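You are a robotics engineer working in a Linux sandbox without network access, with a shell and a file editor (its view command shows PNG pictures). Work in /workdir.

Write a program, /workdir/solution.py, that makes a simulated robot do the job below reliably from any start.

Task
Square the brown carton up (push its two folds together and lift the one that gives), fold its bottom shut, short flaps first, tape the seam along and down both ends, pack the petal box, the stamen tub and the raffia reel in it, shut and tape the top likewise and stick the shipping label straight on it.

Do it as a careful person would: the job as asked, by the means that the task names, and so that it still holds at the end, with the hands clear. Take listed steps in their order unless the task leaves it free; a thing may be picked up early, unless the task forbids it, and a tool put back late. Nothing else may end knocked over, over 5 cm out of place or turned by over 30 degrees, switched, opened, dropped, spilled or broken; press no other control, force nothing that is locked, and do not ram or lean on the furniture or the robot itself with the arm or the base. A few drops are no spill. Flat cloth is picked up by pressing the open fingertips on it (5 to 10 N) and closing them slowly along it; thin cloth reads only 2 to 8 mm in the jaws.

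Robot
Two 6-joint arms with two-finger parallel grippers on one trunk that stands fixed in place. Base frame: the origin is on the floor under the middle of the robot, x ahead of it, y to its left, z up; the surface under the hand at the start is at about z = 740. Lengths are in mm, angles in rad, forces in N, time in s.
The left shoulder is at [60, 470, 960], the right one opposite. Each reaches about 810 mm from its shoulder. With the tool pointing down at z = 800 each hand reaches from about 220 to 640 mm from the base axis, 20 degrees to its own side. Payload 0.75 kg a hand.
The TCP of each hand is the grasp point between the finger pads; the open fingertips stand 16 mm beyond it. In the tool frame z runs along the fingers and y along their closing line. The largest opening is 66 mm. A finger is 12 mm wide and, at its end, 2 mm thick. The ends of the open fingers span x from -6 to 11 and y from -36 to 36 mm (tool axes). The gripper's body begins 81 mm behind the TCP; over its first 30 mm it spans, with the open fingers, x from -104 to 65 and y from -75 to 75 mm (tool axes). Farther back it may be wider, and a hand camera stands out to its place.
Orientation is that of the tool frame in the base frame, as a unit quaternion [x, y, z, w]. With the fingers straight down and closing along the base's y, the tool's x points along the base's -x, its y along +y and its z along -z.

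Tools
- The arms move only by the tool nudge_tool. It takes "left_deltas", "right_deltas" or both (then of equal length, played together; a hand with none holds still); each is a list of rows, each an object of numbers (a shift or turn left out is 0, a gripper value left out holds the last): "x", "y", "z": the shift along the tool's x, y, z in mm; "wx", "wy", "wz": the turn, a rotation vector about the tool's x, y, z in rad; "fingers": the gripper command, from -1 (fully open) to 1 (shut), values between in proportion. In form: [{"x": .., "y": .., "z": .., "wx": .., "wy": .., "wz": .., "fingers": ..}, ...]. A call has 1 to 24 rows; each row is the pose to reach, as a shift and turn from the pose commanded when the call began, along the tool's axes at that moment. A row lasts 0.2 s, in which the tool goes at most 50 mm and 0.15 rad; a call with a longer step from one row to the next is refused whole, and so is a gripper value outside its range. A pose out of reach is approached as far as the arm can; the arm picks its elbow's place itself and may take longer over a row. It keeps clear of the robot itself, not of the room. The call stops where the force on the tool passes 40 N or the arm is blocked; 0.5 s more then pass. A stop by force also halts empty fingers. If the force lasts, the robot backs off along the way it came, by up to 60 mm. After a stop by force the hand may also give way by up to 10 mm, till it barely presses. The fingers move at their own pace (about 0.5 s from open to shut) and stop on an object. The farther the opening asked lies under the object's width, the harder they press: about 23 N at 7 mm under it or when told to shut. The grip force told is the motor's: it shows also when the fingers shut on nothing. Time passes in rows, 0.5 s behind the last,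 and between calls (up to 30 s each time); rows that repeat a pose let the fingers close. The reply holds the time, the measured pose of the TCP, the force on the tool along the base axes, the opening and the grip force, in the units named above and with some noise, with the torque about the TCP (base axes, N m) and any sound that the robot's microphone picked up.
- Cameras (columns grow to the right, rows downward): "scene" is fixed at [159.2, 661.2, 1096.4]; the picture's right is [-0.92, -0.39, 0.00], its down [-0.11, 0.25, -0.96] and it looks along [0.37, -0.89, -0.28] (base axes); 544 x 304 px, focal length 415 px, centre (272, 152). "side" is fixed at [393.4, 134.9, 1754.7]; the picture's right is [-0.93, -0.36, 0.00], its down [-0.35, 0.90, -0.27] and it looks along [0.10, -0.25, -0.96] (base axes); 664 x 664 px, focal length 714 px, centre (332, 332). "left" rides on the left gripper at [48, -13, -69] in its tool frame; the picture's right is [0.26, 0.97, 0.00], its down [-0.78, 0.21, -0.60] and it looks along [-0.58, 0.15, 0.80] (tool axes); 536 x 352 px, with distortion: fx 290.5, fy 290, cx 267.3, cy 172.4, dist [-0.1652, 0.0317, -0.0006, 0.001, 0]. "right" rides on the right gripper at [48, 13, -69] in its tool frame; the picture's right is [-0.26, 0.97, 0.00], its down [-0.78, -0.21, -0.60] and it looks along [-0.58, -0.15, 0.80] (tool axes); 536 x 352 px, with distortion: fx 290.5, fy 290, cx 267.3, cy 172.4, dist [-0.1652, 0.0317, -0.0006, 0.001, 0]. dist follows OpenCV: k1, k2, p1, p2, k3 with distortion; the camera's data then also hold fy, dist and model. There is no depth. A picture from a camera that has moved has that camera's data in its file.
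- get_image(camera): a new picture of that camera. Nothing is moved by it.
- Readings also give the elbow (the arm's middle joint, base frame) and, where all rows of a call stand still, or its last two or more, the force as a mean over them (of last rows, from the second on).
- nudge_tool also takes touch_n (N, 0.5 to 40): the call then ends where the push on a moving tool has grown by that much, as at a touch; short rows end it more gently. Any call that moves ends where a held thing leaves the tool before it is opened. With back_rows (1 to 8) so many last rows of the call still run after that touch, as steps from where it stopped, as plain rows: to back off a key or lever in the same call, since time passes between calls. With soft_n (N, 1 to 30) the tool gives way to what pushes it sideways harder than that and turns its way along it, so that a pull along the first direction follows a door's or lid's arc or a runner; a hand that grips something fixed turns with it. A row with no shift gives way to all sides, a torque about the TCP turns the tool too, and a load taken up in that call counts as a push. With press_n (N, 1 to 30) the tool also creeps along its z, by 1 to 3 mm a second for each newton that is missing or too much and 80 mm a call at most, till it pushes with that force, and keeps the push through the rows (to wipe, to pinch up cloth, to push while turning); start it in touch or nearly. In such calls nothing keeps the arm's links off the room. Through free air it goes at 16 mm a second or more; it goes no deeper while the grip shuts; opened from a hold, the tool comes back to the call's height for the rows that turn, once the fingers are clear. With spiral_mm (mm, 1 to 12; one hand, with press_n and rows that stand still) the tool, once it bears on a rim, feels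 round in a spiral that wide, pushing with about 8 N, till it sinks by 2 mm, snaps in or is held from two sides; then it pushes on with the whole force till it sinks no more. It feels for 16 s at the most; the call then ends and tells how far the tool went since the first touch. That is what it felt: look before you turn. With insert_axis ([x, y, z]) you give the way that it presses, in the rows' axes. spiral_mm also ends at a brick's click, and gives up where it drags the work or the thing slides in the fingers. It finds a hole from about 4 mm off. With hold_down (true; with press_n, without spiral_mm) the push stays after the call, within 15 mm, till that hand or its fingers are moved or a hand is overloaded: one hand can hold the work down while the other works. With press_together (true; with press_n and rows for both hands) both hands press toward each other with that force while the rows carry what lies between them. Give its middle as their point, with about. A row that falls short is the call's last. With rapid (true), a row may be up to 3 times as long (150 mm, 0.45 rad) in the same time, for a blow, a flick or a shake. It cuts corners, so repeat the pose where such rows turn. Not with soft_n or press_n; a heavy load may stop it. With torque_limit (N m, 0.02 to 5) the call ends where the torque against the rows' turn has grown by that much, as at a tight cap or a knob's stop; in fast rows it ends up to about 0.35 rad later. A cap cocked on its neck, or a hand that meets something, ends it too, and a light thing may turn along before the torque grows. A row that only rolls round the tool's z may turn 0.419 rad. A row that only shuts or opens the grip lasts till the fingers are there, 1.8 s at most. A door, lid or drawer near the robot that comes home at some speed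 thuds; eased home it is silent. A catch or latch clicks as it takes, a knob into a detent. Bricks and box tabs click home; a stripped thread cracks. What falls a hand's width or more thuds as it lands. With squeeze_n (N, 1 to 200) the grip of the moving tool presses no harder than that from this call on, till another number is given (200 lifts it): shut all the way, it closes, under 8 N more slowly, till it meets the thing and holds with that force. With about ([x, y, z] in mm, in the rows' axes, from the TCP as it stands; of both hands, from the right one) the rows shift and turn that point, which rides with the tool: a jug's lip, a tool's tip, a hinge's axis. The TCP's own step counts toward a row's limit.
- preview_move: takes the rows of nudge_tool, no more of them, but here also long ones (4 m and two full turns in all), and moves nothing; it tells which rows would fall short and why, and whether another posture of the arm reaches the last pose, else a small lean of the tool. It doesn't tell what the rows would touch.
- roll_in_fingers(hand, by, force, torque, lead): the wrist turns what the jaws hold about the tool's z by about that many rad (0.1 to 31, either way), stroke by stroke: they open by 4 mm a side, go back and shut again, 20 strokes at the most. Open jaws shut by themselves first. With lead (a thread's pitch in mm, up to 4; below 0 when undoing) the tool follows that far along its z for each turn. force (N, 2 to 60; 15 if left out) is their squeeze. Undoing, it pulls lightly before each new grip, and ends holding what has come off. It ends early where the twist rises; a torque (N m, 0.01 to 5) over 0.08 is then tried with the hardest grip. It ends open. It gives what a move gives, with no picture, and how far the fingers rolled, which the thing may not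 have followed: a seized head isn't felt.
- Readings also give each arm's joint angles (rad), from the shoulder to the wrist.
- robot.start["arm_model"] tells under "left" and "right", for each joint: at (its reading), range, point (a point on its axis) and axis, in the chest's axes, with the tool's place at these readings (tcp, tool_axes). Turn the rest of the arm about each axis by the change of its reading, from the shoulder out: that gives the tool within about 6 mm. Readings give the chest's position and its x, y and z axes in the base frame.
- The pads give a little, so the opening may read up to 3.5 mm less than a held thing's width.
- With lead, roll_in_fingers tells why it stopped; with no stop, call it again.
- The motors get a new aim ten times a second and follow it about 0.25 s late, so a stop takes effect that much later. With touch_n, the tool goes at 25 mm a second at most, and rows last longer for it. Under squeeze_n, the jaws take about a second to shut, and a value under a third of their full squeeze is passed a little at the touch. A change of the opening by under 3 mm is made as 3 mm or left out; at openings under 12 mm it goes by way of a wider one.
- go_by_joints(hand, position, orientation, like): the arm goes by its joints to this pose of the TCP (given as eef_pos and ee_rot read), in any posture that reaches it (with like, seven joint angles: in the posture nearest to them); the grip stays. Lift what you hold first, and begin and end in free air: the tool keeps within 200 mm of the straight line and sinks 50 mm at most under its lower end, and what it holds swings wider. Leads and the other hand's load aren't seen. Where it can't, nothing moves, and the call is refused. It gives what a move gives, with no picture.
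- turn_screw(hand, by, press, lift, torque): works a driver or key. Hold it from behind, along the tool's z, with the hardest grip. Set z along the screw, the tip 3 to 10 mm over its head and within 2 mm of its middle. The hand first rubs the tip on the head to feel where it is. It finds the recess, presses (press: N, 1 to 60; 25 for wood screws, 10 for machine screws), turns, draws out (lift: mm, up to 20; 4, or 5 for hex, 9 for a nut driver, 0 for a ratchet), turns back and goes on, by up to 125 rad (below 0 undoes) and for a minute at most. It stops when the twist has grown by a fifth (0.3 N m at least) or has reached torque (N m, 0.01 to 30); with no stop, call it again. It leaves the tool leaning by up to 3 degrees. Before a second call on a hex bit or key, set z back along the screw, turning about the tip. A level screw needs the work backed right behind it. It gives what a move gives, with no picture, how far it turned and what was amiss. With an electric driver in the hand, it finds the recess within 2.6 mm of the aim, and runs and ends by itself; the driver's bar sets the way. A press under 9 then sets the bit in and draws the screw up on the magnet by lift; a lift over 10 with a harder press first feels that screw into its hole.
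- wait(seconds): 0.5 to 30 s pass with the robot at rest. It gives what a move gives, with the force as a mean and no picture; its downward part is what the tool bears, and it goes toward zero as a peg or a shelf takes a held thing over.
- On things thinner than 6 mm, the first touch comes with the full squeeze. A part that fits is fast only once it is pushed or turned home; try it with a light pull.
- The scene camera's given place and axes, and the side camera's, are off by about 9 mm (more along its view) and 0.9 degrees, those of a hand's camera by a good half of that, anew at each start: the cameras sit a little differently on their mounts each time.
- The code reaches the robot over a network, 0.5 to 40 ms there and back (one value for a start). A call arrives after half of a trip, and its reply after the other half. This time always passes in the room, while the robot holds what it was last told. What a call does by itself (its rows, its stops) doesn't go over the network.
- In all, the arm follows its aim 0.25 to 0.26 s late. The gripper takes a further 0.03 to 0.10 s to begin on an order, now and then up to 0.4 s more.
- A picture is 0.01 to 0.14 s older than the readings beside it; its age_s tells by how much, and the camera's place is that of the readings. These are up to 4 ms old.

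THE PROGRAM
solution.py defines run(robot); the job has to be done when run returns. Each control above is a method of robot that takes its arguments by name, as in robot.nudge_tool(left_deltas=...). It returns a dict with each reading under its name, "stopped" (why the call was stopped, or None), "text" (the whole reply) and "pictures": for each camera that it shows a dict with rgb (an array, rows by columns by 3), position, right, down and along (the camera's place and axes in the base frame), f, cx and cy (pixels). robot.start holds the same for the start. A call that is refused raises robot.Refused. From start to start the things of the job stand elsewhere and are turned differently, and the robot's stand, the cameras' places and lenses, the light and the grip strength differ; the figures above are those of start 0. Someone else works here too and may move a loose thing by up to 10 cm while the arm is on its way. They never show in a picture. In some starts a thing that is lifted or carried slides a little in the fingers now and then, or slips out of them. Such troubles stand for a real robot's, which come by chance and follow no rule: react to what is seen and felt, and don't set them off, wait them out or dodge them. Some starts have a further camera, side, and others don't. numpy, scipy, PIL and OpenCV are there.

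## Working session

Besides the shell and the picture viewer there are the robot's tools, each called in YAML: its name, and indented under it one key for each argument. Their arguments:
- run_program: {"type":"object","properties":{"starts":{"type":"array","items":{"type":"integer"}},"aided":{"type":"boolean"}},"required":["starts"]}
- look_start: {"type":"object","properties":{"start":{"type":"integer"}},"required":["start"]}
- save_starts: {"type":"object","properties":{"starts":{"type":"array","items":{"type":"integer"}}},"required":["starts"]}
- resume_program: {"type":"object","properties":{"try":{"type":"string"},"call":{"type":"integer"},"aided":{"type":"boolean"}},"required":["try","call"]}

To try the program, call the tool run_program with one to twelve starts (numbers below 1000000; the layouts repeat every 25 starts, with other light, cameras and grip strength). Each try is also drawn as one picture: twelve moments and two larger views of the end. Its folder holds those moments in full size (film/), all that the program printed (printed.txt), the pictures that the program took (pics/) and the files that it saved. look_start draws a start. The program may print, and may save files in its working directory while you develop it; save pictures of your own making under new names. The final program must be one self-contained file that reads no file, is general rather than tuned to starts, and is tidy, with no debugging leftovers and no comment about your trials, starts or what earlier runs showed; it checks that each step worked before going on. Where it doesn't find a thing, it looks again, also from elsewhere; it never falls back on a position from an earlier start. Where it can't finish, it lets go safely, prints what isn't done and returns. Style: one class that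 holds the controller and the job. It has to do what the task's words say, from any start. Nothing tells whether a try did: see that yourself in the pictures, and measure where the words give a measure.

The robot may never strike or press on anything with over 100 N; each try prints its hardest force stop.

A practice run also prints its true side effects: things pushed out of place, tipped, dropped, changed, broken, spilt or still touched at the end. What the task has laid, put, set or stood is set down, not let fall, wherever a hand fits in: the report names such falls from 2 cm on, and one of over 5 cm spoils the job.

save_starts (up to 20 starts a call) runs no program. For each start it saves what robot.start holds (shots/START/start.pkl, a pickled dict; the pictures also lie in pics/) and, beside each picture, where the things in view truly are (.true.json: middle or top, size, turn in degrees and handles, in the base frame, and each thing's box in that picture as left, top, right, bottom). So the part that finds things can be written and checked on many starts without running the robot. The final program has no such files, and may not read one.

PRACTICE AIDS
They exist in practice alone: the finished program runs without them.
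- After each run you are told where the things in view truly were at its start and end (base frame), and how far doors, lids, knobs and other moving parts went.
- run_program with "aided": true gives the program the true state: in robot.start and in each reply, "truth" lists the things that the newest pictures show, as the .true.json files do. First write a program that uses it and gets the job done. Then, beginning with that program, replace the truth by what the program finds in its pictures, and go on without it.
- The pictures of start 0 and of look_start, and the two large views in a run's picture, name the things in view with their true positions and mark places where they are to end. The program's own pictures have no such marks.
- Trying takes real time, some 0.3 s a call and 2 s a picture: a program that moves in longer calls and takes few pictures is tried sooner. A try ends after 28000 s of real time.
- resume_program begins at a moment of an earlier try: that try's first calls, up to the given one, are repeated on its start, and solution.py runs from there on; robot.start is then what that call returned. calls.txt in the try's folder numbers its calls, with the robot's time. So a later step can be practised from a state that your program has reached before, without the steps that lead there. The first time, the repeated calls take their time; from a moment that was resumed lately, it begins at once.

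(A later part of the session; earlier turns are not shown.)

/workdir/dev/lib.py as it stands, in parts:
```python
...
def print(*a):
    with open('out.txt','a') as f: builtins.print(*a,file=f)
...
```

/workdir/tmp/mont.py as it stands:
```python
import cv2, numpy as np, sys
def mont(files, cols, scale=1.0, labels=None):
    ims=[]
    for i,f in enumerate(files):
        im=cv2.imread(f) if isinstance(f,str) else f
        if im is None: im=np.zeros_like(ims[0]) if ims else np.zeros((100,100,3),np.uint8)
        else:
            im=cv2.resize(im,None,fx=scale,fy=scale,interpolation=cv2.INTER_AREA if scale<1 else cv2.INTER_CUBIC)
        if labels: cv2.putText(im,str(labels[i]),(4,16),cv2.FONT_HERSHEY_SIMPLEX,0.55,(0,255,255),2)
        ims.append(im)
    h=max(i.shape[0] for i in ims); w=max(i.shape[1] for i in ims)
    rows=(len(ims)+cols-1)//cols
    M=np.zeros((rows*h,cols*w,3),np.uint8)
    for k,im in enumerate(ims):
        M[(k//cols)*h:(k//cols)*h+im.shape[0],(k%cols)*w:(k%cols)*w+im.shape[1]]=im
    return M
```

View /workdir/tmp/a.png

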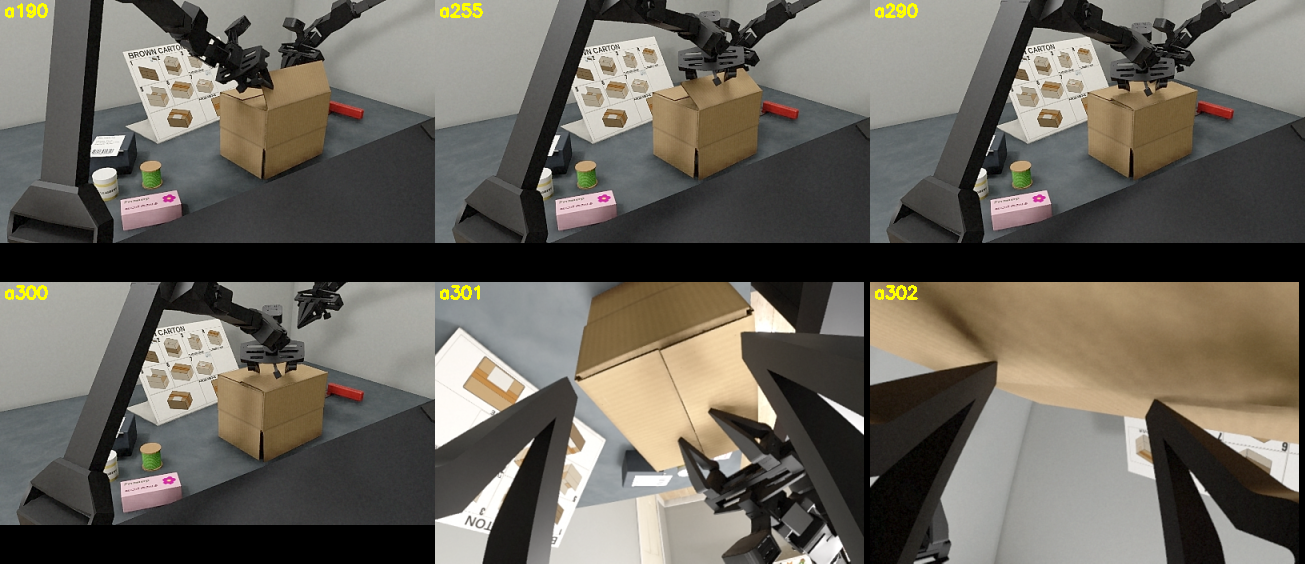

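```bash
cd /workdir; ls; ls runs | tail -8; ls runs/042_start9; cat dev/lib.py
```

```text
dev
pics
runs
shots
solution.py
start0
tmp
035_start9
036_start9
037_start9
038_start9
039_start9
040_start9
041_start9
042_start9
a125.pkl
a125.png
a155.pkl
a155.png
a175.pkl
a175.png
a190.pkl
a190.png
a235.pkl
a235.png
a255.pkl
a255.png
a275.pkl
a275.png
a290.pkl
a290.png
a300.pkl
a300.png
a301.pkl
a301.png
a302.pkl
a302.png
a95.pkl
a95.png
calls.txt
film
film.png
out.txt
pics
printed.txt
solution.py
state169.pkl
state170.pkl
state171.pkl
state172.pkl
state173.pkl
state174.pkl
state175.pkl
state176.pkl
state177.pkl
state178.pkl
state179.pkl
state180.pkl
state181.pkl
state182.pkl
state183.pkl
state184.pkl
state185.pkl
state186.pkl
state187.pkl
state188.pkl
state189.pkl
state190.pkl
state191.pkl
state192.pkl
state193.pkl
state194.pkl
state195.pkl
state196.pkl
state197.pkl
state198.pkl
state199.pkl
state200.pkl
import numpy as np, cv2, pickle, json
from scipy.spatial.transform import Rotation as Rot
np.set_printoptions(precision=1, suppress=True, linewidth=170)
A=np.array
import builtins
def print(*a):
    with open('out.txt','a') as f: builtins.print(*a,file=f)
def I(v): return ','.join(str(int(round(x))) for x in v)
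def unit(v):
    v=A(v,float); return v/np.linalg.norm(v)
def rv(axis,deg): return Rot.from_rotvec(unit(axis)*np.radians(deg)).as_matrix()
def Rz(d): return rv([0,0,1],d)
def Ry(d): return rv([0,1,0],d)
def Rx(d): return rv([1,0,0],d)
def logR(R): return Rot.from_matrix(R).as_rotvec()
def expR(w): return Rot.from_rotvec(w).as_matrix()
def frame(z,x=None,y=None):
    z=unit(z)
    if x is not None:
        x=unit(A(x,float)-z*np.dot(x,z)); y=np.cross(z,x)
    else:
        y=unit(A(y,float)-z*np.dot(y,z)); x=np.cross(y,z)
    return np.column_stack([x,y,z])
DOWN=frame([0,0,-1],x=[-1,0,0])
HANDS=('left','right')

BAND=A([4,16,8,2,3,1.5])*1e-3
class Dev:
    def __init__(s,robot):
        s.robot=robot; s.r=robot.start; s.n=0; s.log=[]; s.truth={}
        s.cmd={h:s.pose(h) for h in HANDS}; s.aim=dict(s.cmd)
        s.q={h:joints(s.r,h) for h in HANDS}; s.slack={h:np.zeros(6) for h in HANDS}
        s.grip={h:None for h in HANDS}; s.push={h:np.zeros(3) for h in HANDS}
        s.note(s.r)
    def save(s):
        pickle.dump({k:v for k,v in s.__dict__.items() if k not in('robot','r')}|{'r':{k:v for k,v in s.r.items() if k!='pictures'}},open(f'state{s.n}.pkl','wb'))
    def note(s,r):
        s.r={**s.r,**r}
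        for t in r.get('truth',[]): s.truth[t['name']]=t
    def call(s,name,**kw):
        r=getattr(s.robot,name)(**kw); s.n+=1; s.note(r)
        extra=[l for l in r['text'].split('\n') if not l.startswith(('left_','right_','chest','time_s','stops so far','taken')) and 'allow a turn' not in l]
        if extra: print('  TEXT',s.n,[l[:170] for l in extra])
        return r
    def pose(s,h,r=None):
        r=r or s.r
        return A(r[h+'_eef_pos'],float), Rot.from_quat(r[h+'_ee_rot']).as_matrix()
    def sync(s,h,p,R):
        q=ik(h,p,R,s.q[h])
        s.call('go_by_joints',hand=h,position=[float(v) for v in p],orientation=Rot.from_matrix(R).as_quat().tolist(),like=np.insert(q,2,0).tolist())
        s.cmd[h]=s.aim[h]=(A(p,float),R); s.q[h]=q; s.slack[h]=np.zeros(6); s.show([h])
    def ff(s,h,q,sl): return fk(h,np.clip(q+BAND*sl-sag(h,q)+give(h,q,s.push[h]),LO+0.003,HI-0.003))
    def anchor(s,*hands):
        for h in hands or HANDS:
            s.aim[h]=s.pose(h); q=ik(h,*s.aim[h],joints(s.r,h)); s.q[h]=joints(s.r,h) if q is None else q; s.cmd[h]=s.ff(h,s.q[h],s.slack[h])
    def F(s,h): return A(s.r[h+'_wrist_force'],float)
    def touch(s,dirs,force,step=3,far=45,base=None):
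        base=base or {h:-s.F(h)@v for h,v in dirs.items()}; dirs=dict(dirs)
        for k in range(int(far/step)):
            s.move(**{h:(s.aim[h][0]+step*A(v),None) for h,v in dirs.items()},show=False)
            dirs={h:v for h,v in dirs.items() if -s.F(h)@v-base[h]<force}
            if not dirs or s.r['stopped']: break
        s.show(base); return not dirs
    def via(s,h,p,R,flip=None,n=None):
        """waypoints along a straight line in joint space"""
        q0=s.q[h]; q1=ik(h,p,R,q0 if flip is None else A(flip,float))
        assert q1 is not None and (q1>LO).all() and (q1<HI).all(),('via',h,q1)
        n=n or int(np.abs(q1-q0).max()/0.08)+1
        return [(*fk(h,q0+(q1-q0)*k/n),None,q0+(q1-q0)*k/n) for k in range(1,n+1)]
    def move(s,left=None,right=None,step=35,turn=0.12,show=True,comp=1,**kw):
        ways={h:w for h,w in (('left',left),('right',right)) if w is not None}
        ways={h:([w] if isinstance(w,tuple) else w) for h,w in ways.items()}
        m=max(len(w) for w in ways.values())
        cur={h:dict(aim=s.aim[h],cmd=s.cmd[h],q=s.q[h],slack=s.slack[h],g=s.grip[h]) for h in ways}
        rows=[]
        for i in range(m):
            seg={}; n=1
            for h,W in ways.items():
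                w=(W[i] if i<len(W) else (None,None))+(None,None); p,R=cur[h]['aim']
                p1=p if w[0] is None else A(w[0],float); R1=R if w[1] is None else w[1]
                wv=logR(R.T@R1); seg[h]=(p,R,p1,wv,cur[h]['g'] if w[2] is None else w[2],w[3])
                n=max(n,int(np.ceil(max(np.linalg.norm(p1-p)/step,np.linalg.norm(wv)/turn)-1e-9)))
            for k in range(1,n+1):
                new={}; sub=1
                for h in ways:
                    p,R,p1,wv,g,hint=seg[h]; aim=(p+(p1-p)*k/n,R@expR(wv*k/n)); c=cur[h]
                    q=ik(h,*aim,c['q'] if hint is None else hint)
                    assert q is not None and (q>LO).all() and (q<HI).all(),('reach',h,aim[0],q)
                    sl=np.clip(c['slack']+(q-c['q'])/0.004,-1,1)
                    cmd=s.ff(h,q,sl)
                    new[h]=dict(aim=aim,cmd=cmd,q=q,slack=sl,g=g)
                    sub=max(sub,int(np.ceil(max(np.linalg.norm(cmd[0]-c['cmd'][0])/49,np.linalg.norm(logR(c['cmd'][1].T@cmd[1]))/0.148))))
                for j in range(1,sub):
                    rows.append({h:{**new[h],'cmd':(cur[h]['cmd'][0]+(new[h]['cmd'][0]-cur[h]['cmd'][0])*j/sub,cur[h]['cmd'][1]@expR(logR(cur[h]['cmd'][1].T@new[h]['cmd'][1])*j/sub))} for h in ways})
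                rows.append(new); cur=new
        for a in range(0,len(rows),24):
            args={}; part=rows[a:a+24]
            for h in ways:
                p0,R0=s.cmd[h]; L=[]
                for row in part:
                    p,R=row[h]['cmd']
                    o=dict(zip(('x','y','z','wx','wy','wz'),[float(v) for v in (*(R0.T@(p-p0)),*logR(R0.T@R))]))
                    if row[h]['g'] is not None: o['fingers']=float(row[h]['g'])
                    L.append(o)
                args[h+'_deltas']=L
            r=s.call('nudge_tool',**args,**kw)
            for h in ways:
                c=part[-1][h]; s.cmd[h]=c['cmd']; s.aim[h]=c['aim']; s.q[h]=c['q']; s.slack[h]=c['slack']; s.grip[h]=c['g']
                s.log.append(dict(h=h,q=c['q'],slack=c['slack'],qm=joints(r,h),F=r[h+'_wrist_force'],ok=not r['stopped'],comp=comp))
            if r['stopped'] or 'out of reach' in r['text']:
                for h in ways: s.slack[h]=np.zeros(6); s.anchor(h)
                break
        s.save()
        if show: s.show(ways)
        return s.r
    def show(s,hands=HANDS):
        for h in hands:
            p,R=s.pose(h); pc,Rc=s.aim[h]
            print(f"[{s.n}] {h[0]} p={I(p)} e={I(p-pc)} F={I(s.r[h+'_wrist_force'])}"+(f" w={s.r[h+'_gripper_width']} g={s.r[h+'_gripper_force']:.0f}" if s.r[h+'_gripper_force']>1 else ''))
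    def look(s,cam,name=None):
        r=s.call('get_image',camera=cam); s.save()
        pic=r['pictures'][cam]
        if name:
            cv2.imwrite(f'{name}.png',pic['rgb'][:,:,::-1])
            pickle.dump(dict(pic=pic,r={k:v for k,v in s.r.items() if k!='pictures'}),open(f'{name}.pkl','wb'))
        return pic
    def angles(s):
        g=lambda n:(f"{s.truth['brown carton '+n]['now']:.0f}" if 'brown carton '+n in s.truth else '?')
        t=s.truth.get('brown carton')
        print('    wall',g('left wall'),'bot FBLR',*[g(k+' bottom flap') for k in ('front','back','left','right')],'top',*[g(k+' top flap') for k in ('front','back','left','right')],t and (I(t['centre']),t['yaw'],t.get('tilt')))
    def camto(s,h,target,dist,along,roll=0):
        """tool pose that puts the hand camera at dist from target, looking along `along`"""
        sg=1 if h=='left' else -1
        ca=unit([-0.58,0.15*sg,0.80]); cp=A([48,-13*sg,-69.])
        return ca,cp

SH={'left':A([60,470,960.]),'right':A([60,-470,960.])}
LO=A([-3.054,-1.815,0.035,-3.054,-1.8326,-3.054]); HI=A([3.054,1.2217,3.1067,3.054,2.199,3.054])
UP=np.hypot(300,59.55); UA=np.arctan2(59.55,300); TL=199.7
def _R(ax,a):
    c,s=np.cos(a),np.sin(a)
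    return A([[1,0,0],[0,c,-s],[0,s,c]]) if ax==0 else A([[c,0,s],[0,1,0],[-s,0,c]]) if ax==1 else A([[c,-s,0],[s,c,0],[0,0,1]])
T0=A([[0,0,1.],[0,1,0],[-1,0,0]])
def fk(h,q,full=False):
    sg=-1 if h=='left' else 1
    R=_R(2,sg*q[0])@_R(1,q[1]); e=SH[h]+R@A([59.55,0,300])
    R=R@_R(1,q[2]-np.pi/2); w=e+R@A([300,0,0])
    R=R@_R(0,sg*q[3])@_R(1,q[4])@_R(0,sg*q[5])
    p=w+R[:,0]*TL
    return (p,R@T0,e,w) if full else (p,R@T0)
def ik(h,p,R,near=None):
    sg=-1 if h=='left' else 1
    d=A(p,float)-R[:,2]*TL-SH[h]; r=np.hypot(d[0],d[1]); D=np.hypot(r,d[2])
    if D>UP+300 or D<50: return None
    yaw=np.arctan2(d[1],d[0])
    a=np.arccos((UP**2+D*D-9e4)/(2*UP*D)); b=np.arccos((9e4+D*D-UP**2)/(600*D)); el=np.arctan2(d[2],r)
    q1=np.pi/2-(el+a)-UA; pitch=b-el; q2=pitch+np.pi/2-q1
    M=(_R(2,yaw)@_R(1,pitch)).T@R@T0.T
    out=[]
    for f in (1,-1):
        q4=f*np.arccos(np.clip(M[0,0],-1,1))
        q3=np.arctan2(f*M[1,0],-f*M[2,0]); q5=np.arctan2(f*M[0,1],f*M[0,2])
        out.append(A([sg*yaw,q1,q2,sg*q3,q4,sg*q5]))
    if near is None: return out[0]
    return min(out,key=lambda q:np.abs(q-near).sum())
def joints(r,h): return np.delete(A(r[h+'_joint angles'],float),2)
def tool(az,tilt,roll=0):
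    """fingers lean from straight down by tilt toward azimuth az; roll about the tool's z"""
    return Rz(az)@Ry(-tilt)@DOWN@Rz(roll)

def resume(robot,run,n):
    d=Dev.__new__(Dev); d.__dict__.update(pickle.load(open(f'/workdir/runs/{run}/state{n}.pkl','rb'))); d.robot=robot
    if not hasattr(d,'push'): d.push={h:np.zeros(3) for h in HANDS}
    return d

CAMP={'left':A([48,-13,-69.]),'right':A([48,13,-69.])}
CAMR={'left':frame([-0.5767,0.1545,0.8022],x=[0.2588,0.9659,0]),'right':frame([-0.5767,-0.1545,0.8022],x=[-0.2588,0.9659,0])}
def cam_at(h,pos,R): return (A(pos,float)-R@CAMP[h],R)

def sag(h,q,load=0):
    """how far the joints rest from their command under the arm's weight and a load (N) at the TCP"""
    p,R,e,w=fk(h,q,True); sg=-1 if h=='left' else 1
    R0=_R(2,sg*q[0]); R2=R0@_R(1,q[1]+q[2]-np.pi/2); R3=R2@_R(0,sg*q[3])
    ms=[(7.8,(SH[h]+e)/2),(7.4,(e+w)/2),(7.8,w+R[:,2]*90)]
    t=lambda o,a,M:sum(np.cross(c-o,[0,0,-m*1e-3])@a for m,c in M)
    own=A([0,t(SH[h],R0[:,1],ms),t(e,R0[:,1],ms[1:]),t(w,sg*R2[:,0],ms[2:]),t(w,R3[:,1],ms[2:]),0])
    L=[(load,p)]
    ext=A([0,t(SH[h],R0[:,1],L),t(e,R0[:,1],L),t(w,sg*R2[:,0],L),t(w,R3[:,1],L),0])
    return (own*[0,3.6,1.9,15,13,0]+ext*[0,5,5,25,25,0])*1e-3

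KP=A([165,320,350,90,170,15.])
def axes(h,q):
    p,R,e,w=fk(h,q,True); sg=-1 if h=='left' else 1
    R0=_R(2,sg*q[0]); R2=R0@_R(1,q[1]+q[2]-np.pi/2); R3=R2@_R(0,sg*q[3])
    return p,[(SH[h],A([0,0,sg])),(SH[h],R0[:,1]),(e,R0[:,1]),(w,sg*R2[:,0]),(w,R3[:,1]),(w,sg*R[:,2])]
def give(h,q,F):
    p,ax=axes(h,q)
    return A([np.cross(p-o,F)@a for o,a in ax])*1e-3/KP
```

```bash
cd /workdir; cat dev/h.py; for f in e4 e5 e6 e24; do echo "#### $f"; cat dev/$f.py; done; cat dev/mk.sh; cat dev/mock.py; cat dev/v.py
```

```text
S=lambda a:np.sin(np.radians(a)); K=lambda a:np.cos(np.radians(a)); tip=A([0,0,16.])
def boxframe(d):
    d.look('scene'); t=d.truth['brown carton']; C=Rz(t['yaw']+90); w=d.truth['brown carton left wall']['now']
    return A([*t['centre'][:2],927.])+C@A([83.5*S(w),-83.5*K(w),0]),C,t['yaw']+90
#### e4
def run(robot):
    d=Dev(robot)
    t=d.truth['red tape gun']; c=A([*t['centre'][:2],740.])
    g=c+[-153.5+48,-18,29]
    d.sync('right',g+[0,0,130],DOWN); d.sync('left',[350,300,1100],DOWN)
    d.move(right=[(g+[0,0,50],DOWN,-1),(g+[5,0,2],DOWN)],step=15)
    d.move(right=[(None,None,1)]*3); d.look('right','g0')
    k=1
    for seq in ([10,20,30],[40,50,60],[70,80,90]):
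        d.move(right=[(g+[250*(1-np.cos(np.radians(a)))*0.5,0,250*np.sin(np.radians(a))],DOWN) for a in seq],step=15)
        d.look('right',f'g{k}'); d.look('scene'); print(d.truth['red tape gun']); k+=1
    d.move(right=([450,-250,1060],DOWN),step=20); d.look('right','g4'); d.look('scene','g5');print(d.truth['red tape gun'])
    d.move(right=([450,-250,1060],tool(0,30)),turn=0.05); d.look('right','g6'); d.look('scene','g7');print(d.truth['red tape gun'])
    d.move(right=([450,-150,1060],tool(0,0)),turn=0.05); d.look('right','g8'); d.look('scene','g9');print(d.truth['red tape gun'])
#### e5
def run(robot):
    d=resume(robot,'013_start22',23)
    p,R=d.aim['right']
    rol=R.T@(A([406,-183,782.])-p)
    def G(y,z,lean):
        R=Rx(lean)@tool(0,13); return (A([435,y,z])-R@rol,R)
    RL=tool(-90,30)
    d.move(left=[([435,100,850],RL,-1),([435,85,775],RL),([435,85,757],RL)],step=25)
    d.move(right=G(-40,790,35),step=20); d.look('left','a0'); d.look('scene','b0'); print(d.truth['red tape gun'])
    d.move(right=G(-40,762,35),step=5); d.look('left','a1'); print(d.truth['red tape gun'])
    d.move(right=G(-70,762,35),step=8); d.look('left','a2'); 
    d.move(right=G(-150,762,35),step=8); d.look('left','a3'); d.look('scene','b1'); print(d.truth['red tape gun'])
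    d.move(right=G(-190,810,35),step=8); d.look('left','a4'); d.look('scene','b2'); d.look('side','b3'); print(d.truth['red tape gun'])
#### e6
def run(robot):
    d=resume(robot,'013_start22',23)
    p,R=d.aim['right']
    rol=R.T@(A([406,-183,782.])-p)
    def G(y,z,lean):
        R=Rx(lean)@tool(0,13); return (A([435,y,z])-R@rol,R)
    RL=tool(-90,30)
    def T():
        t=d.truth['red tape gun']; print('   gun',t['centre'],t['yaw'],t.get('tilt'),t.get('foot_top_z'),t['handles'], [k for k in d.truth if 'tape' in k])
    d.move(left=[([435,100,850],RL,-1),([435,85,775],RL),([435,85,765],RL)],step=25)
    d.move(right=G(-230,820,0),step=20,turn=0.08)
    d.move(right=G(-230,820,-20),step=20,turn=0.08)
    d.move(right=G(-230,750,-20),step=5); d.look('left','a0'); T()
    d.move(right=G(-260,745,0),step=5,turn=0.04); d.look('left','a1'); T()
    d.move(right=G(-290,745,20),step=5,turn=0.04); d.look('left','a2'); T()
    d.move(right=G(-200,745,20),step=8); d.look('left','a3'); T()
    d.move(right=G(-200,810,20),step=8); d.look('left','a4'); d.look('side','a5'); T()
#### e24
def run(robot):
    d=resume(robot,'040_start9',168)
    c,C,th=boxframe(d); p=d.aim['right'][0]
    RL=C.T@tool(th-90,55); H=c+C@A([-88,0,0])
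    def N(a,r=64,y=88,back=0,g=1): R=C@Ry(a)@RL; return (H+C@A([r*S(a),y,r*K(a)])-R[:,2]*back,R,g)
    d.move(left=[N(40),N(22)],step=8); c,C,th=boxframe(d); d.angles()
    RR=tool(th+90,45)
    def F(u,v): return (c+C@A([87-u,-60,v])-RR@tip,RR,1)
    d.move(right=[(p+C@A([0,-20,80]),None),F(-45,130),F(-40,68)]); d.anchor('right')
    for b in (-5,25,55,75,90):
        d.push['right']=0.25*np.radians(max(b,0))/60*1e3*C@A([-K(b),0,-S(b)]); r=66-b/9
        d.move(right=F(r*S(b),r*K(b)),step=8); d.look('scene',f'a{100+b}'); d.angles()
    d.push['right']=A([0,0,-15.]); d.move(right=[(None,None)]*2)
    p,R=d.aim['left']; d.push['left']*=0
    d.move(left=[(None,None,0.2)]*3+[(p-R[:,2]*60,None)],step=15); c,C,th=boxframe(d); d.angles()
    RL=tool(th-50,50); sg=-np.sign((C.T@RL)[0,1])
    def N(u,v): return (c+C@A([-86+u,-25,v+2])-RL@A([0,sg*34,16]),RL,-1)
    d.move(left=[(d.aim['left'][0]+[-20,0,60],None),N(5,110),N(10,68)]); d.anchor('left')
    for a in (35,55,75,90):
        d.push['left']=0.25*np.radians(a)/60*1e3*C@A([K(a),0,-S(a)])
        d.move(left=N(60*S(a),60*K(a)),step=6); d.look('scene',f'a{200+a}'); d.angles()
    d.push['left']=A([0,0,-18.]); d.move(left=[(None,None)]*2); d.push['right']*=0
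    d.move(right=(d.aim['right'][0]+[0,-60,100],None),step=15); d.look('scene','a300'); d.angles(); d.show()
    d.move(right=(c+A([20,-190,130]),tool(90,10),-1)); d.look('right','a301'); d.look('left','a302')
#!/bin/bash
cat /workdir/dev/lib.py "$@" > /workdir/solution.py
"""kinematic dry run of solution.py: mock.py start | mock.py run call"""
import sys,os,pickle,glob,runpy,traceback,numpy as np
from scipy.spatial.transform import Rotation as Rot
sys.path.insert(0,'/workdir/dev')
import lib
from lib import fk,ik,joints,HANDS,A,expR,sag
class Mock:
    class Refused(Exception): pass
    def __init__(s,r,truth):
        s.r={k:v for k,v in r.items() if k!='pictures'}; s.start={**r,'truth':truth}; s.truth=truth
        s.q={h:joints(r,h) for h in HANDS}; s.cmd={h:fk(h,s.q[h]-sag(h,s.q[h])) for h in HANDS}
    def reply(s):
        r=dict(s.r); r.update(stopped=None,text='',pictures={},truth=s.truth)
        for h in HANDS:
            q=ik(h,*s.cmd[h],s.q[h])
            if q is not None: s.q[h]=q+sag(h,q)
            p,R=fk(h,s.q[h]); r[h+'_eef_pos']=p.tolist(); r[h+'_ee_rot']=Rot.from_matrix(R).as_quat().tolist(); r[h+'_joint angles']=np.insert(s.q[h],2,0).tolist()
            r[h+'_wrist_force']=[0,0,max(0,3*(760-p[2]))]
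        return r
    def nudge_tool(s,**kw):
        for h in HANDS:
            rows=kw.get(h+'_deltas')
            if not rows: continue
            assert len(rows)<=24
            p,R=s.cmd[h]
            for o in rows:
                s.cmd[h]=(p+R@A([o.get(k,0) for k in 'xyz']),R@expR([o.get(k,0) for k in('wx','wy','wz')]))
                q=ik(h,*s.cmd[h],s.q[h]); s.q[h]=s.q[h] if q is None else q
        return s.reply()
    def go_by_joints(s,hand,position,orientation,like=None):
        s.cmd[hand]=(A(position),Rot.from_quat(orientation).as_matrix()); s.q[hand]=np.delete(A(like),2); return s.reply()
    def wait(s,seconds): return s.reply()
    def get_image(s,camera): return dict(text='',stopped=None,pictures={camera:dict(rgb=np.zeros((8,8,3),np.uint8))})
if len(sys.argv)==2:
    r=pickle.load(open(f'/workdir/shots/{sys.argv[1]}/start.pkl','rb')); truth=list(pickle.load(open('/workdir/tmp/layouts.pkl','rb'))[int(sys.argv[1])%25].values())
else:
    st=pickle.load(open(glob.glob(f'/workdir/runs/{sys.argv[1]}*/state{sys.argv[2]}.pkl')[0],'rb')); r=st['r']; truth=list(st['truth'].values())
os.makedirs('/tmp/mock',exist_ok=True); os.chdir('/tmp/mock'); open('out.txt','w').close()
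try: runpy.run_path('/workdir/solution.py')['run'](Mock(r,truth)); print('mock ok')
except Exception: print(''.join(traceback.format_exc().splitlines(True)[-9:]))
if os.environ.get('V'): print(open('out.txt').read())
#!/usr/bin/env python3
"""v.py [run] pattern cols scale : montage of saved pictures of the last run"""
import sys,glob,os,re; sys.path.insert(0,'/workdir/tmp')
from mont import *
a=sys.argv[1:]
run=a.pop(0) if a[0].startswith('runs/') else sorted(glob.glob('/workdir/runs/*'),key=os.path.getmtime)[-1]
fs=[]
for pat in a[0].split(','):
    fs+=sorted(glob.glob(f'{run}/{pat}.png'),key=lambda f:[int(x) if x.isdigit() else x for x in re.split(r'(\d+)',f)])
g=float(a[3]) if len(a)>3 else 0.75
ims=[(255*(cv2.imread(f)/255.)**g).astype(np.uint8) for f in fs]
ims=[cv2.resize(i,None,fx=352/i.shape[0],fy=352/i.shape[0],interpolation=cv2.INTER_AREA) if i.shape[0]>400 and len(set(j.shape for j in ims))>1 else i for i in ims]
cv2.imwrite('/workdir/tmp/a.png',mont(ims,int(a[1]),float(a[2]),[os.path.basename(f)[:-4] for f in fs]))
print(run,len(fs))

if os.path.exists(run+'/out.txt') and not os.environ.get('Q'): print(open(run+'/out.txt').read())
```

View /workdir/start0/pics/000_side.png

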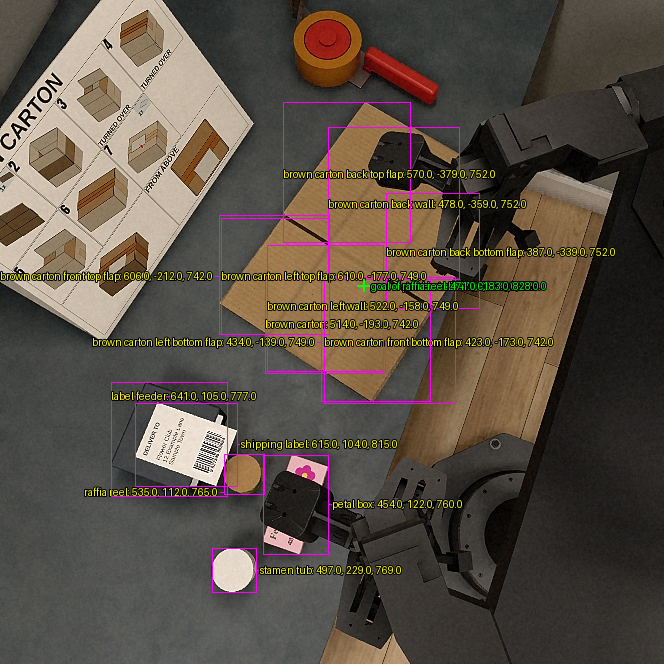

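```bash
cd /workdir; python3 - <<'E'
import pickle
L=pickle.load(open('tmp/layouts.pkl','rb'))
for k,v in L[9].items(): print(k,v)
E
cat runs/042_start9/out.txt | tail -20; ls runs/013_start22 runs/014* runs/015* | head -80
```

```text
brown carton {'name': 'brown carton', 'centre': [433.0, -36.0, 742.0], 'size': [240.0, 101.0, 4.0], 'yaw': -104.0, 'tilt': 0, 'foot_top_z': [740.0, 743.0], 'box': [89, 11, 114, 79]}
petal box {'name': 'petal box', 'centre': [319.0, 286.0, 760.0], 'size': [120.0, 52.0, 40.0], 'yaw': -106.0, 'tilt': 0, 'foot_top_z': [740.0, 780.0], 'box': [215, -34, 330, 34]}
brown carton inside {'name': 'brown carton inside', 'top': [390.0, -25.0, 828.0], 'size': [228.0, 158.0], 'yaw': -104.0}
stamen tub {'name': 'stamen tub', 'centre': [453.0, 343.0, 769.0], 'size': [53.0, 53.0, 58.0], 'yaw': -90.0, 'tilt': 0, 'foot_top_z': [740.0, 798.0], 'box': [260, 77, 301, 127]}
raffia reel {'name': 'raffia reel', 'centre': [442.0, 235.0, 765.0], 'size': [48.0, 48.0, 51.0], 'yaw': -84.0, 'tilt': 0, 'foot_top_z': [740.0, 791.0], 'box': [182, 45, 226, 93]}
shipping label {'name': 'shipping label', 'centre': [560.0, 308.0, 815.0], 'size': [76.0, 114.0, 0.0], 'yaw': -118.0, 'tilt': 0, 'foot_top_z': [814.0, 816.0], 'box': [186, 130, 280, 209]}
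brown carton left bottom flap {'name': 'brown carton left bottom flap', 'centre': [354.0, 19.0, 749.0], 'handles': [[314.0, 1.0, 750.0]], 'moves': 'turns', 'axis': [-0.24, -0.97, 0.03], 'pivot': [396.0, 9.0, 749.0], 'now': 0.0, 'shut_open': [90.0, 0.0], 'box': [43, -26, 125, 24]}
brown carton front bottom flap {'name': 'brown carton front bottom flap', 'centre': [342.0, -14.0, 742.0], 'handles': [[317.0, 32.0, 742.0]], 'moves': 'turns', 'axis': [0.24, 0.97, 0.0], 'pivot': [384.0, -24.0, 742.0], 'now': 0.0, 'shut_open': [90.0, 0.0], 'box': [110, -26, 126, 12]}
brown carton left wall {'name': 'brown carton left wall', 'centre': [441.0, -2.0, 749.0], 'moves': 'turns', 'axis': [-0.97, 0.24, 0.0], 'pivot': [421.0, -84.0, 750.0], 'now': 2.0, 'shut_open': [90.0, 0.0], 'box': [-16, -25, 117, 87]}
brown carton back bottom flap {'name': 'brown carton back bottom flap', 'centre': [302.0, -179.0, 752.0], 'handles': [[259.0, -208.0, 752.0]], 'moves': 'turns', 'axis': [-0.24, -0.97, 0.0], 'pivot': [344.0, -189.0, 752.0], 'now': 0.0, 'shut_open': [90.0, 0.0]}
brown carton back wall {'name': 'brown carton back wall', 'centre': [393.0, -201.0, 752.0], 'moves': 'turns', 'axis': [-0.97, 0.24, 0.0], 'pivot': [364.0, -318.0, 750.0], 'now': 178.0, 'shut_open': [90.0, 0.0]}
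brown carton left top flap {'name': 'brown carton left top flap', 'centre': [529.0, -23.0, 749.0], 'handles': [[562.0, -31.0, 749.0]], 'moves': 'turns', 'axis': [0.24, 0.97, -0.03], 'pivot': [487.0, -13.0, 749.0], 'now': 0.0, 'shut_open': [90.0, 0.0], 'box': [-18, 11, 95, 120]}
brown carton front top flap {'name': 'brown carton front top flap', 'centre': [524.0, -58.0, 742.0], 'handles': [[558.0, -66.0, 742.0]], 'moves': 'turns', 'axis': [-0.24, -0.97, 0.0], 'pivot': [482.0, -48.0, 742.0], 'now': 0.0, 'shut_open': [90.0, 0.0], 'box': [79, 77, 90, 112]}
brown carton back top flap {'name': 'brown carton back top flap', 'centre': [484.0, -223.0, 752.0], 'handles': [[518.0, -231.0, 752.0]], 'moves': 'turns', 'axis': [0.24, 0.97, 0.0], 'pivot': [442.0, -213.0, 752.0], 'now': 0.0, 'shut_open': [90.0, 0.0]}
label feeder {'name': 'label feeder', 'centre': [583.0, 296.0, 777.0], 'size': [120.0, 118.0, 75.0], 'yaw': -118.0, 'tilt': 0, 'foot_top_z': [740.0, 815.0], 'box': [165, 114, 272, 224]}
carton leaflet {'name': 'carton leaflet', 'centre': [776.0, -47.0, 873.0], 'size': [420.0, 193.0, 265.0], 'yaw': -77.0, 'tilt': 0, 'foot_top_z': [740.0, 1005.0], 'box': [-19, 176, 152, 361]}
[181] r p=436,-178,934 e=0,1,-5 F=3,1,11 w=0.0 g=19
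    wall 90 bot FBLR 26 90 90 90 top 1 -1 0 1 ('309,-121,878', -85.0, 90)
[183] r p=436,-177,933 e=0,2,-5 F=5,0,20 w=0.0 g=19
[184] l p=335,21,1017 e=1,0,-2 F=4,-6,0
    wall 90 bot FBLR 25 90 90 90 top 1 -0 0 1 ('310,-120,876', -85.0, 90)
[186] l p=336,-111,1009 e=1,0,2 F=1,-2,3
[187] l p=360,-106,992 e=1,2,3 F=-4,4,5
    wall 90 bot FBLR 41 90 90 90 top -1 2 0 1 ('313,-120,876', -85.0, 90)
[189] l p=374,-106,980 e=0,2,7 F=-3,1,8
    wall 90 bot FBLR 55 90 90 90 top -5 6 0 1 ('318,-120,876', -85.0, 90)
[191] l p=384,-105,956 e=1,2,2 F=0,-1,7
    wall 90 bot FBLR 82 90 90 90 top -4 5 0 1 ('318,-120,876', -85.0, 90)
[193] l p=386,-109,953 e=1,-2,14 F=0,-3,14
    wall 90 bot FBLR 86 90 90 90 top -4 5 0 1 ('318,-120,876', -85.0, 90)
[195] l p=386,-109,953 e=1,-2,13 F=2,-4,22
[196] r p=438,-238,1028 e=1,1,-10 F=0,0,-4 w=0.0 g=19
    wall 90 bot FBLR 88 90 90 90 top -4 5 0 1 ('317,-120,876', -85.0, 90)
[197] l p=386,-108,953 e=1,-1,13 F=1,-2,24
[197] r p=438,-238,1028 e=1,1,-10 F=0,0,-4 w=0.0 g=19
[198] r p=415,-301,1046 e=2,1,-11 F=1,-1,-4
runs/013_start22:
calls.txt
film
film.png
g0.pkl
g0.png
g1.pkl
g1.png
g2.pkl
g2.png
g3.pkl
g3.png
g4.pkl
g4.png
g5.pkl
g5.png
g6.pkl
g6.png
g7.pkl
g7.png
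g8.pkl
g8.png
g9.pkl
g9.png
out.txt
pics
printed.txt
solution.py
state10.pkl
state11.pkl
state12.pkl
state13.pkl
state14.pkl
state15.pkl
state16.pkl
state17.pkl
state18.pkl
state19.pkl
state20.pkl
state21.pkl
state22.pkl
state23.pkl
state3.pkl
state4.pkl
state5.pkl
state6.pkl
state7.pkl
state8.pkl
state9.pkl

runs/014_start22:
a0.pkl
a0.png
a1.pkl
a1.png
a2.pkl
a2.png
a3.pkl
a3.png
a4.pkl
a4.png
b0.pkl
b0.png
b1.pkl
b1.png
b2.pkl
b2.png
b3.pkl
b3.png
calls.txt
film
film.png
out.txt
pics
printed.txt
solution.py
state24.pkl
state25.pkl
state26.pkl
state27.pkl
```

```bash
cd /workdir; Q=1 python3 dev/v.py runs/013_start22 'g0,g2,g4,g5,g7,g9' 3 1; cp tmp/a.png tmp/b.png; Q=1 python3 dev/v.py runs/014_start22 'a0,a1,a3,a4' 2 1.3; cat runs/013_start22/out.txt | cut -c1-330
```

```text
runs/013_start22 6
runs/014_start22 4
[1] r p=352,-436,892 e=-2,1,-8 F=5,1,-1
[2] l p=353,299,1085 e=3,-1,-15 F=1,0,-2
[3] r p=353,-438,764 e=-7,-1,-7 F=-2,1,2
[4] r p=353,-438,764 e=-6,-1,-8 F=-3,-1,5 w=21.9 g=28
[6] r p=368,-438,885 e=-3,-2,-9 F=0,1,-8 w=21.9 g=27
{'name': 'red tape gun', 'centre': [468.0, -418.0, 836.0], 'size': [307.0, 125.0, 58.0], 'yaw': 1.0, 'tilt': 28, 'foot_top_z': [736.0, 937.0], 'handles': [[386.0, -437.0, 880.0]]}
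[9] r p=415,-438,974 e=-2,-1,-11 F=-5,1,-6 w=21.9 g=27
{'name': 'red tape gun', 'centre': [483.0, -414.0, 880.0], 'size': [307.0, 125.0, 58.0], 'yaw': 5.0, 'tilt': 57, 'foot_top_z': [733.0, 1027.0], 'handles': [[433.0, -435.0, 958.0]]}
[12] r p=478,-438,1005 e=-1,-1,-14 F=-7,0,-7 w=21.6 g=27
{'name': 'red tape gun', 'centre': [523.0, -413.0, 895.0], 'size': [307.0, 125.0, 58.0], 'yaw': 10.0, 'tilt': 72, 'foot_top_z': [737.0, 1053.0], 'handles': [[495.0, -435.0, 983.0]]}
[15] r p=451,-250,1044 e=1,0,-16 F=-8,-4,-9 w=21.6 g=27
{'name': 'red tape gun', 'centre': [491.0, -230.0, 933.0], 'size': [307.0, 125.0, 58.0], 'yaw': 6.0, 'tilt': 73, 'foot_top_z': [776.0, 1089.0], 'handles': [[465.0, -250.0, 1022.0]]}
[18] r p=448,-250,1041 e=-2,0,-19 F=7,5,-2 w=21.9 g=27
{'name': 'red tape gun', 'centre': [496.0, -236.0, 924.0], 'size': [307.0, 125.0, 58.0], 'yaw': -1.0, 'tilt': 73, 'foot_top_z': [768.0, 1080.0], 'handles': [[468.0, -253.0, 1014.0]]}
[21] r p=452,-149,1042 e=2,1,-18 F=-10,-8,-9 w=21.6 g=27
{'name': 'red tape gun', 'centre': [436.0, -134.0, 921.0], 'size': [307.0, 125.0, 58.0], 'yaw': -179.0, 'tilt': 103, 'foot_top_z': [765.0, 1078.0], 'handles': [[459.0, -151.0, 1012.0]]}
```

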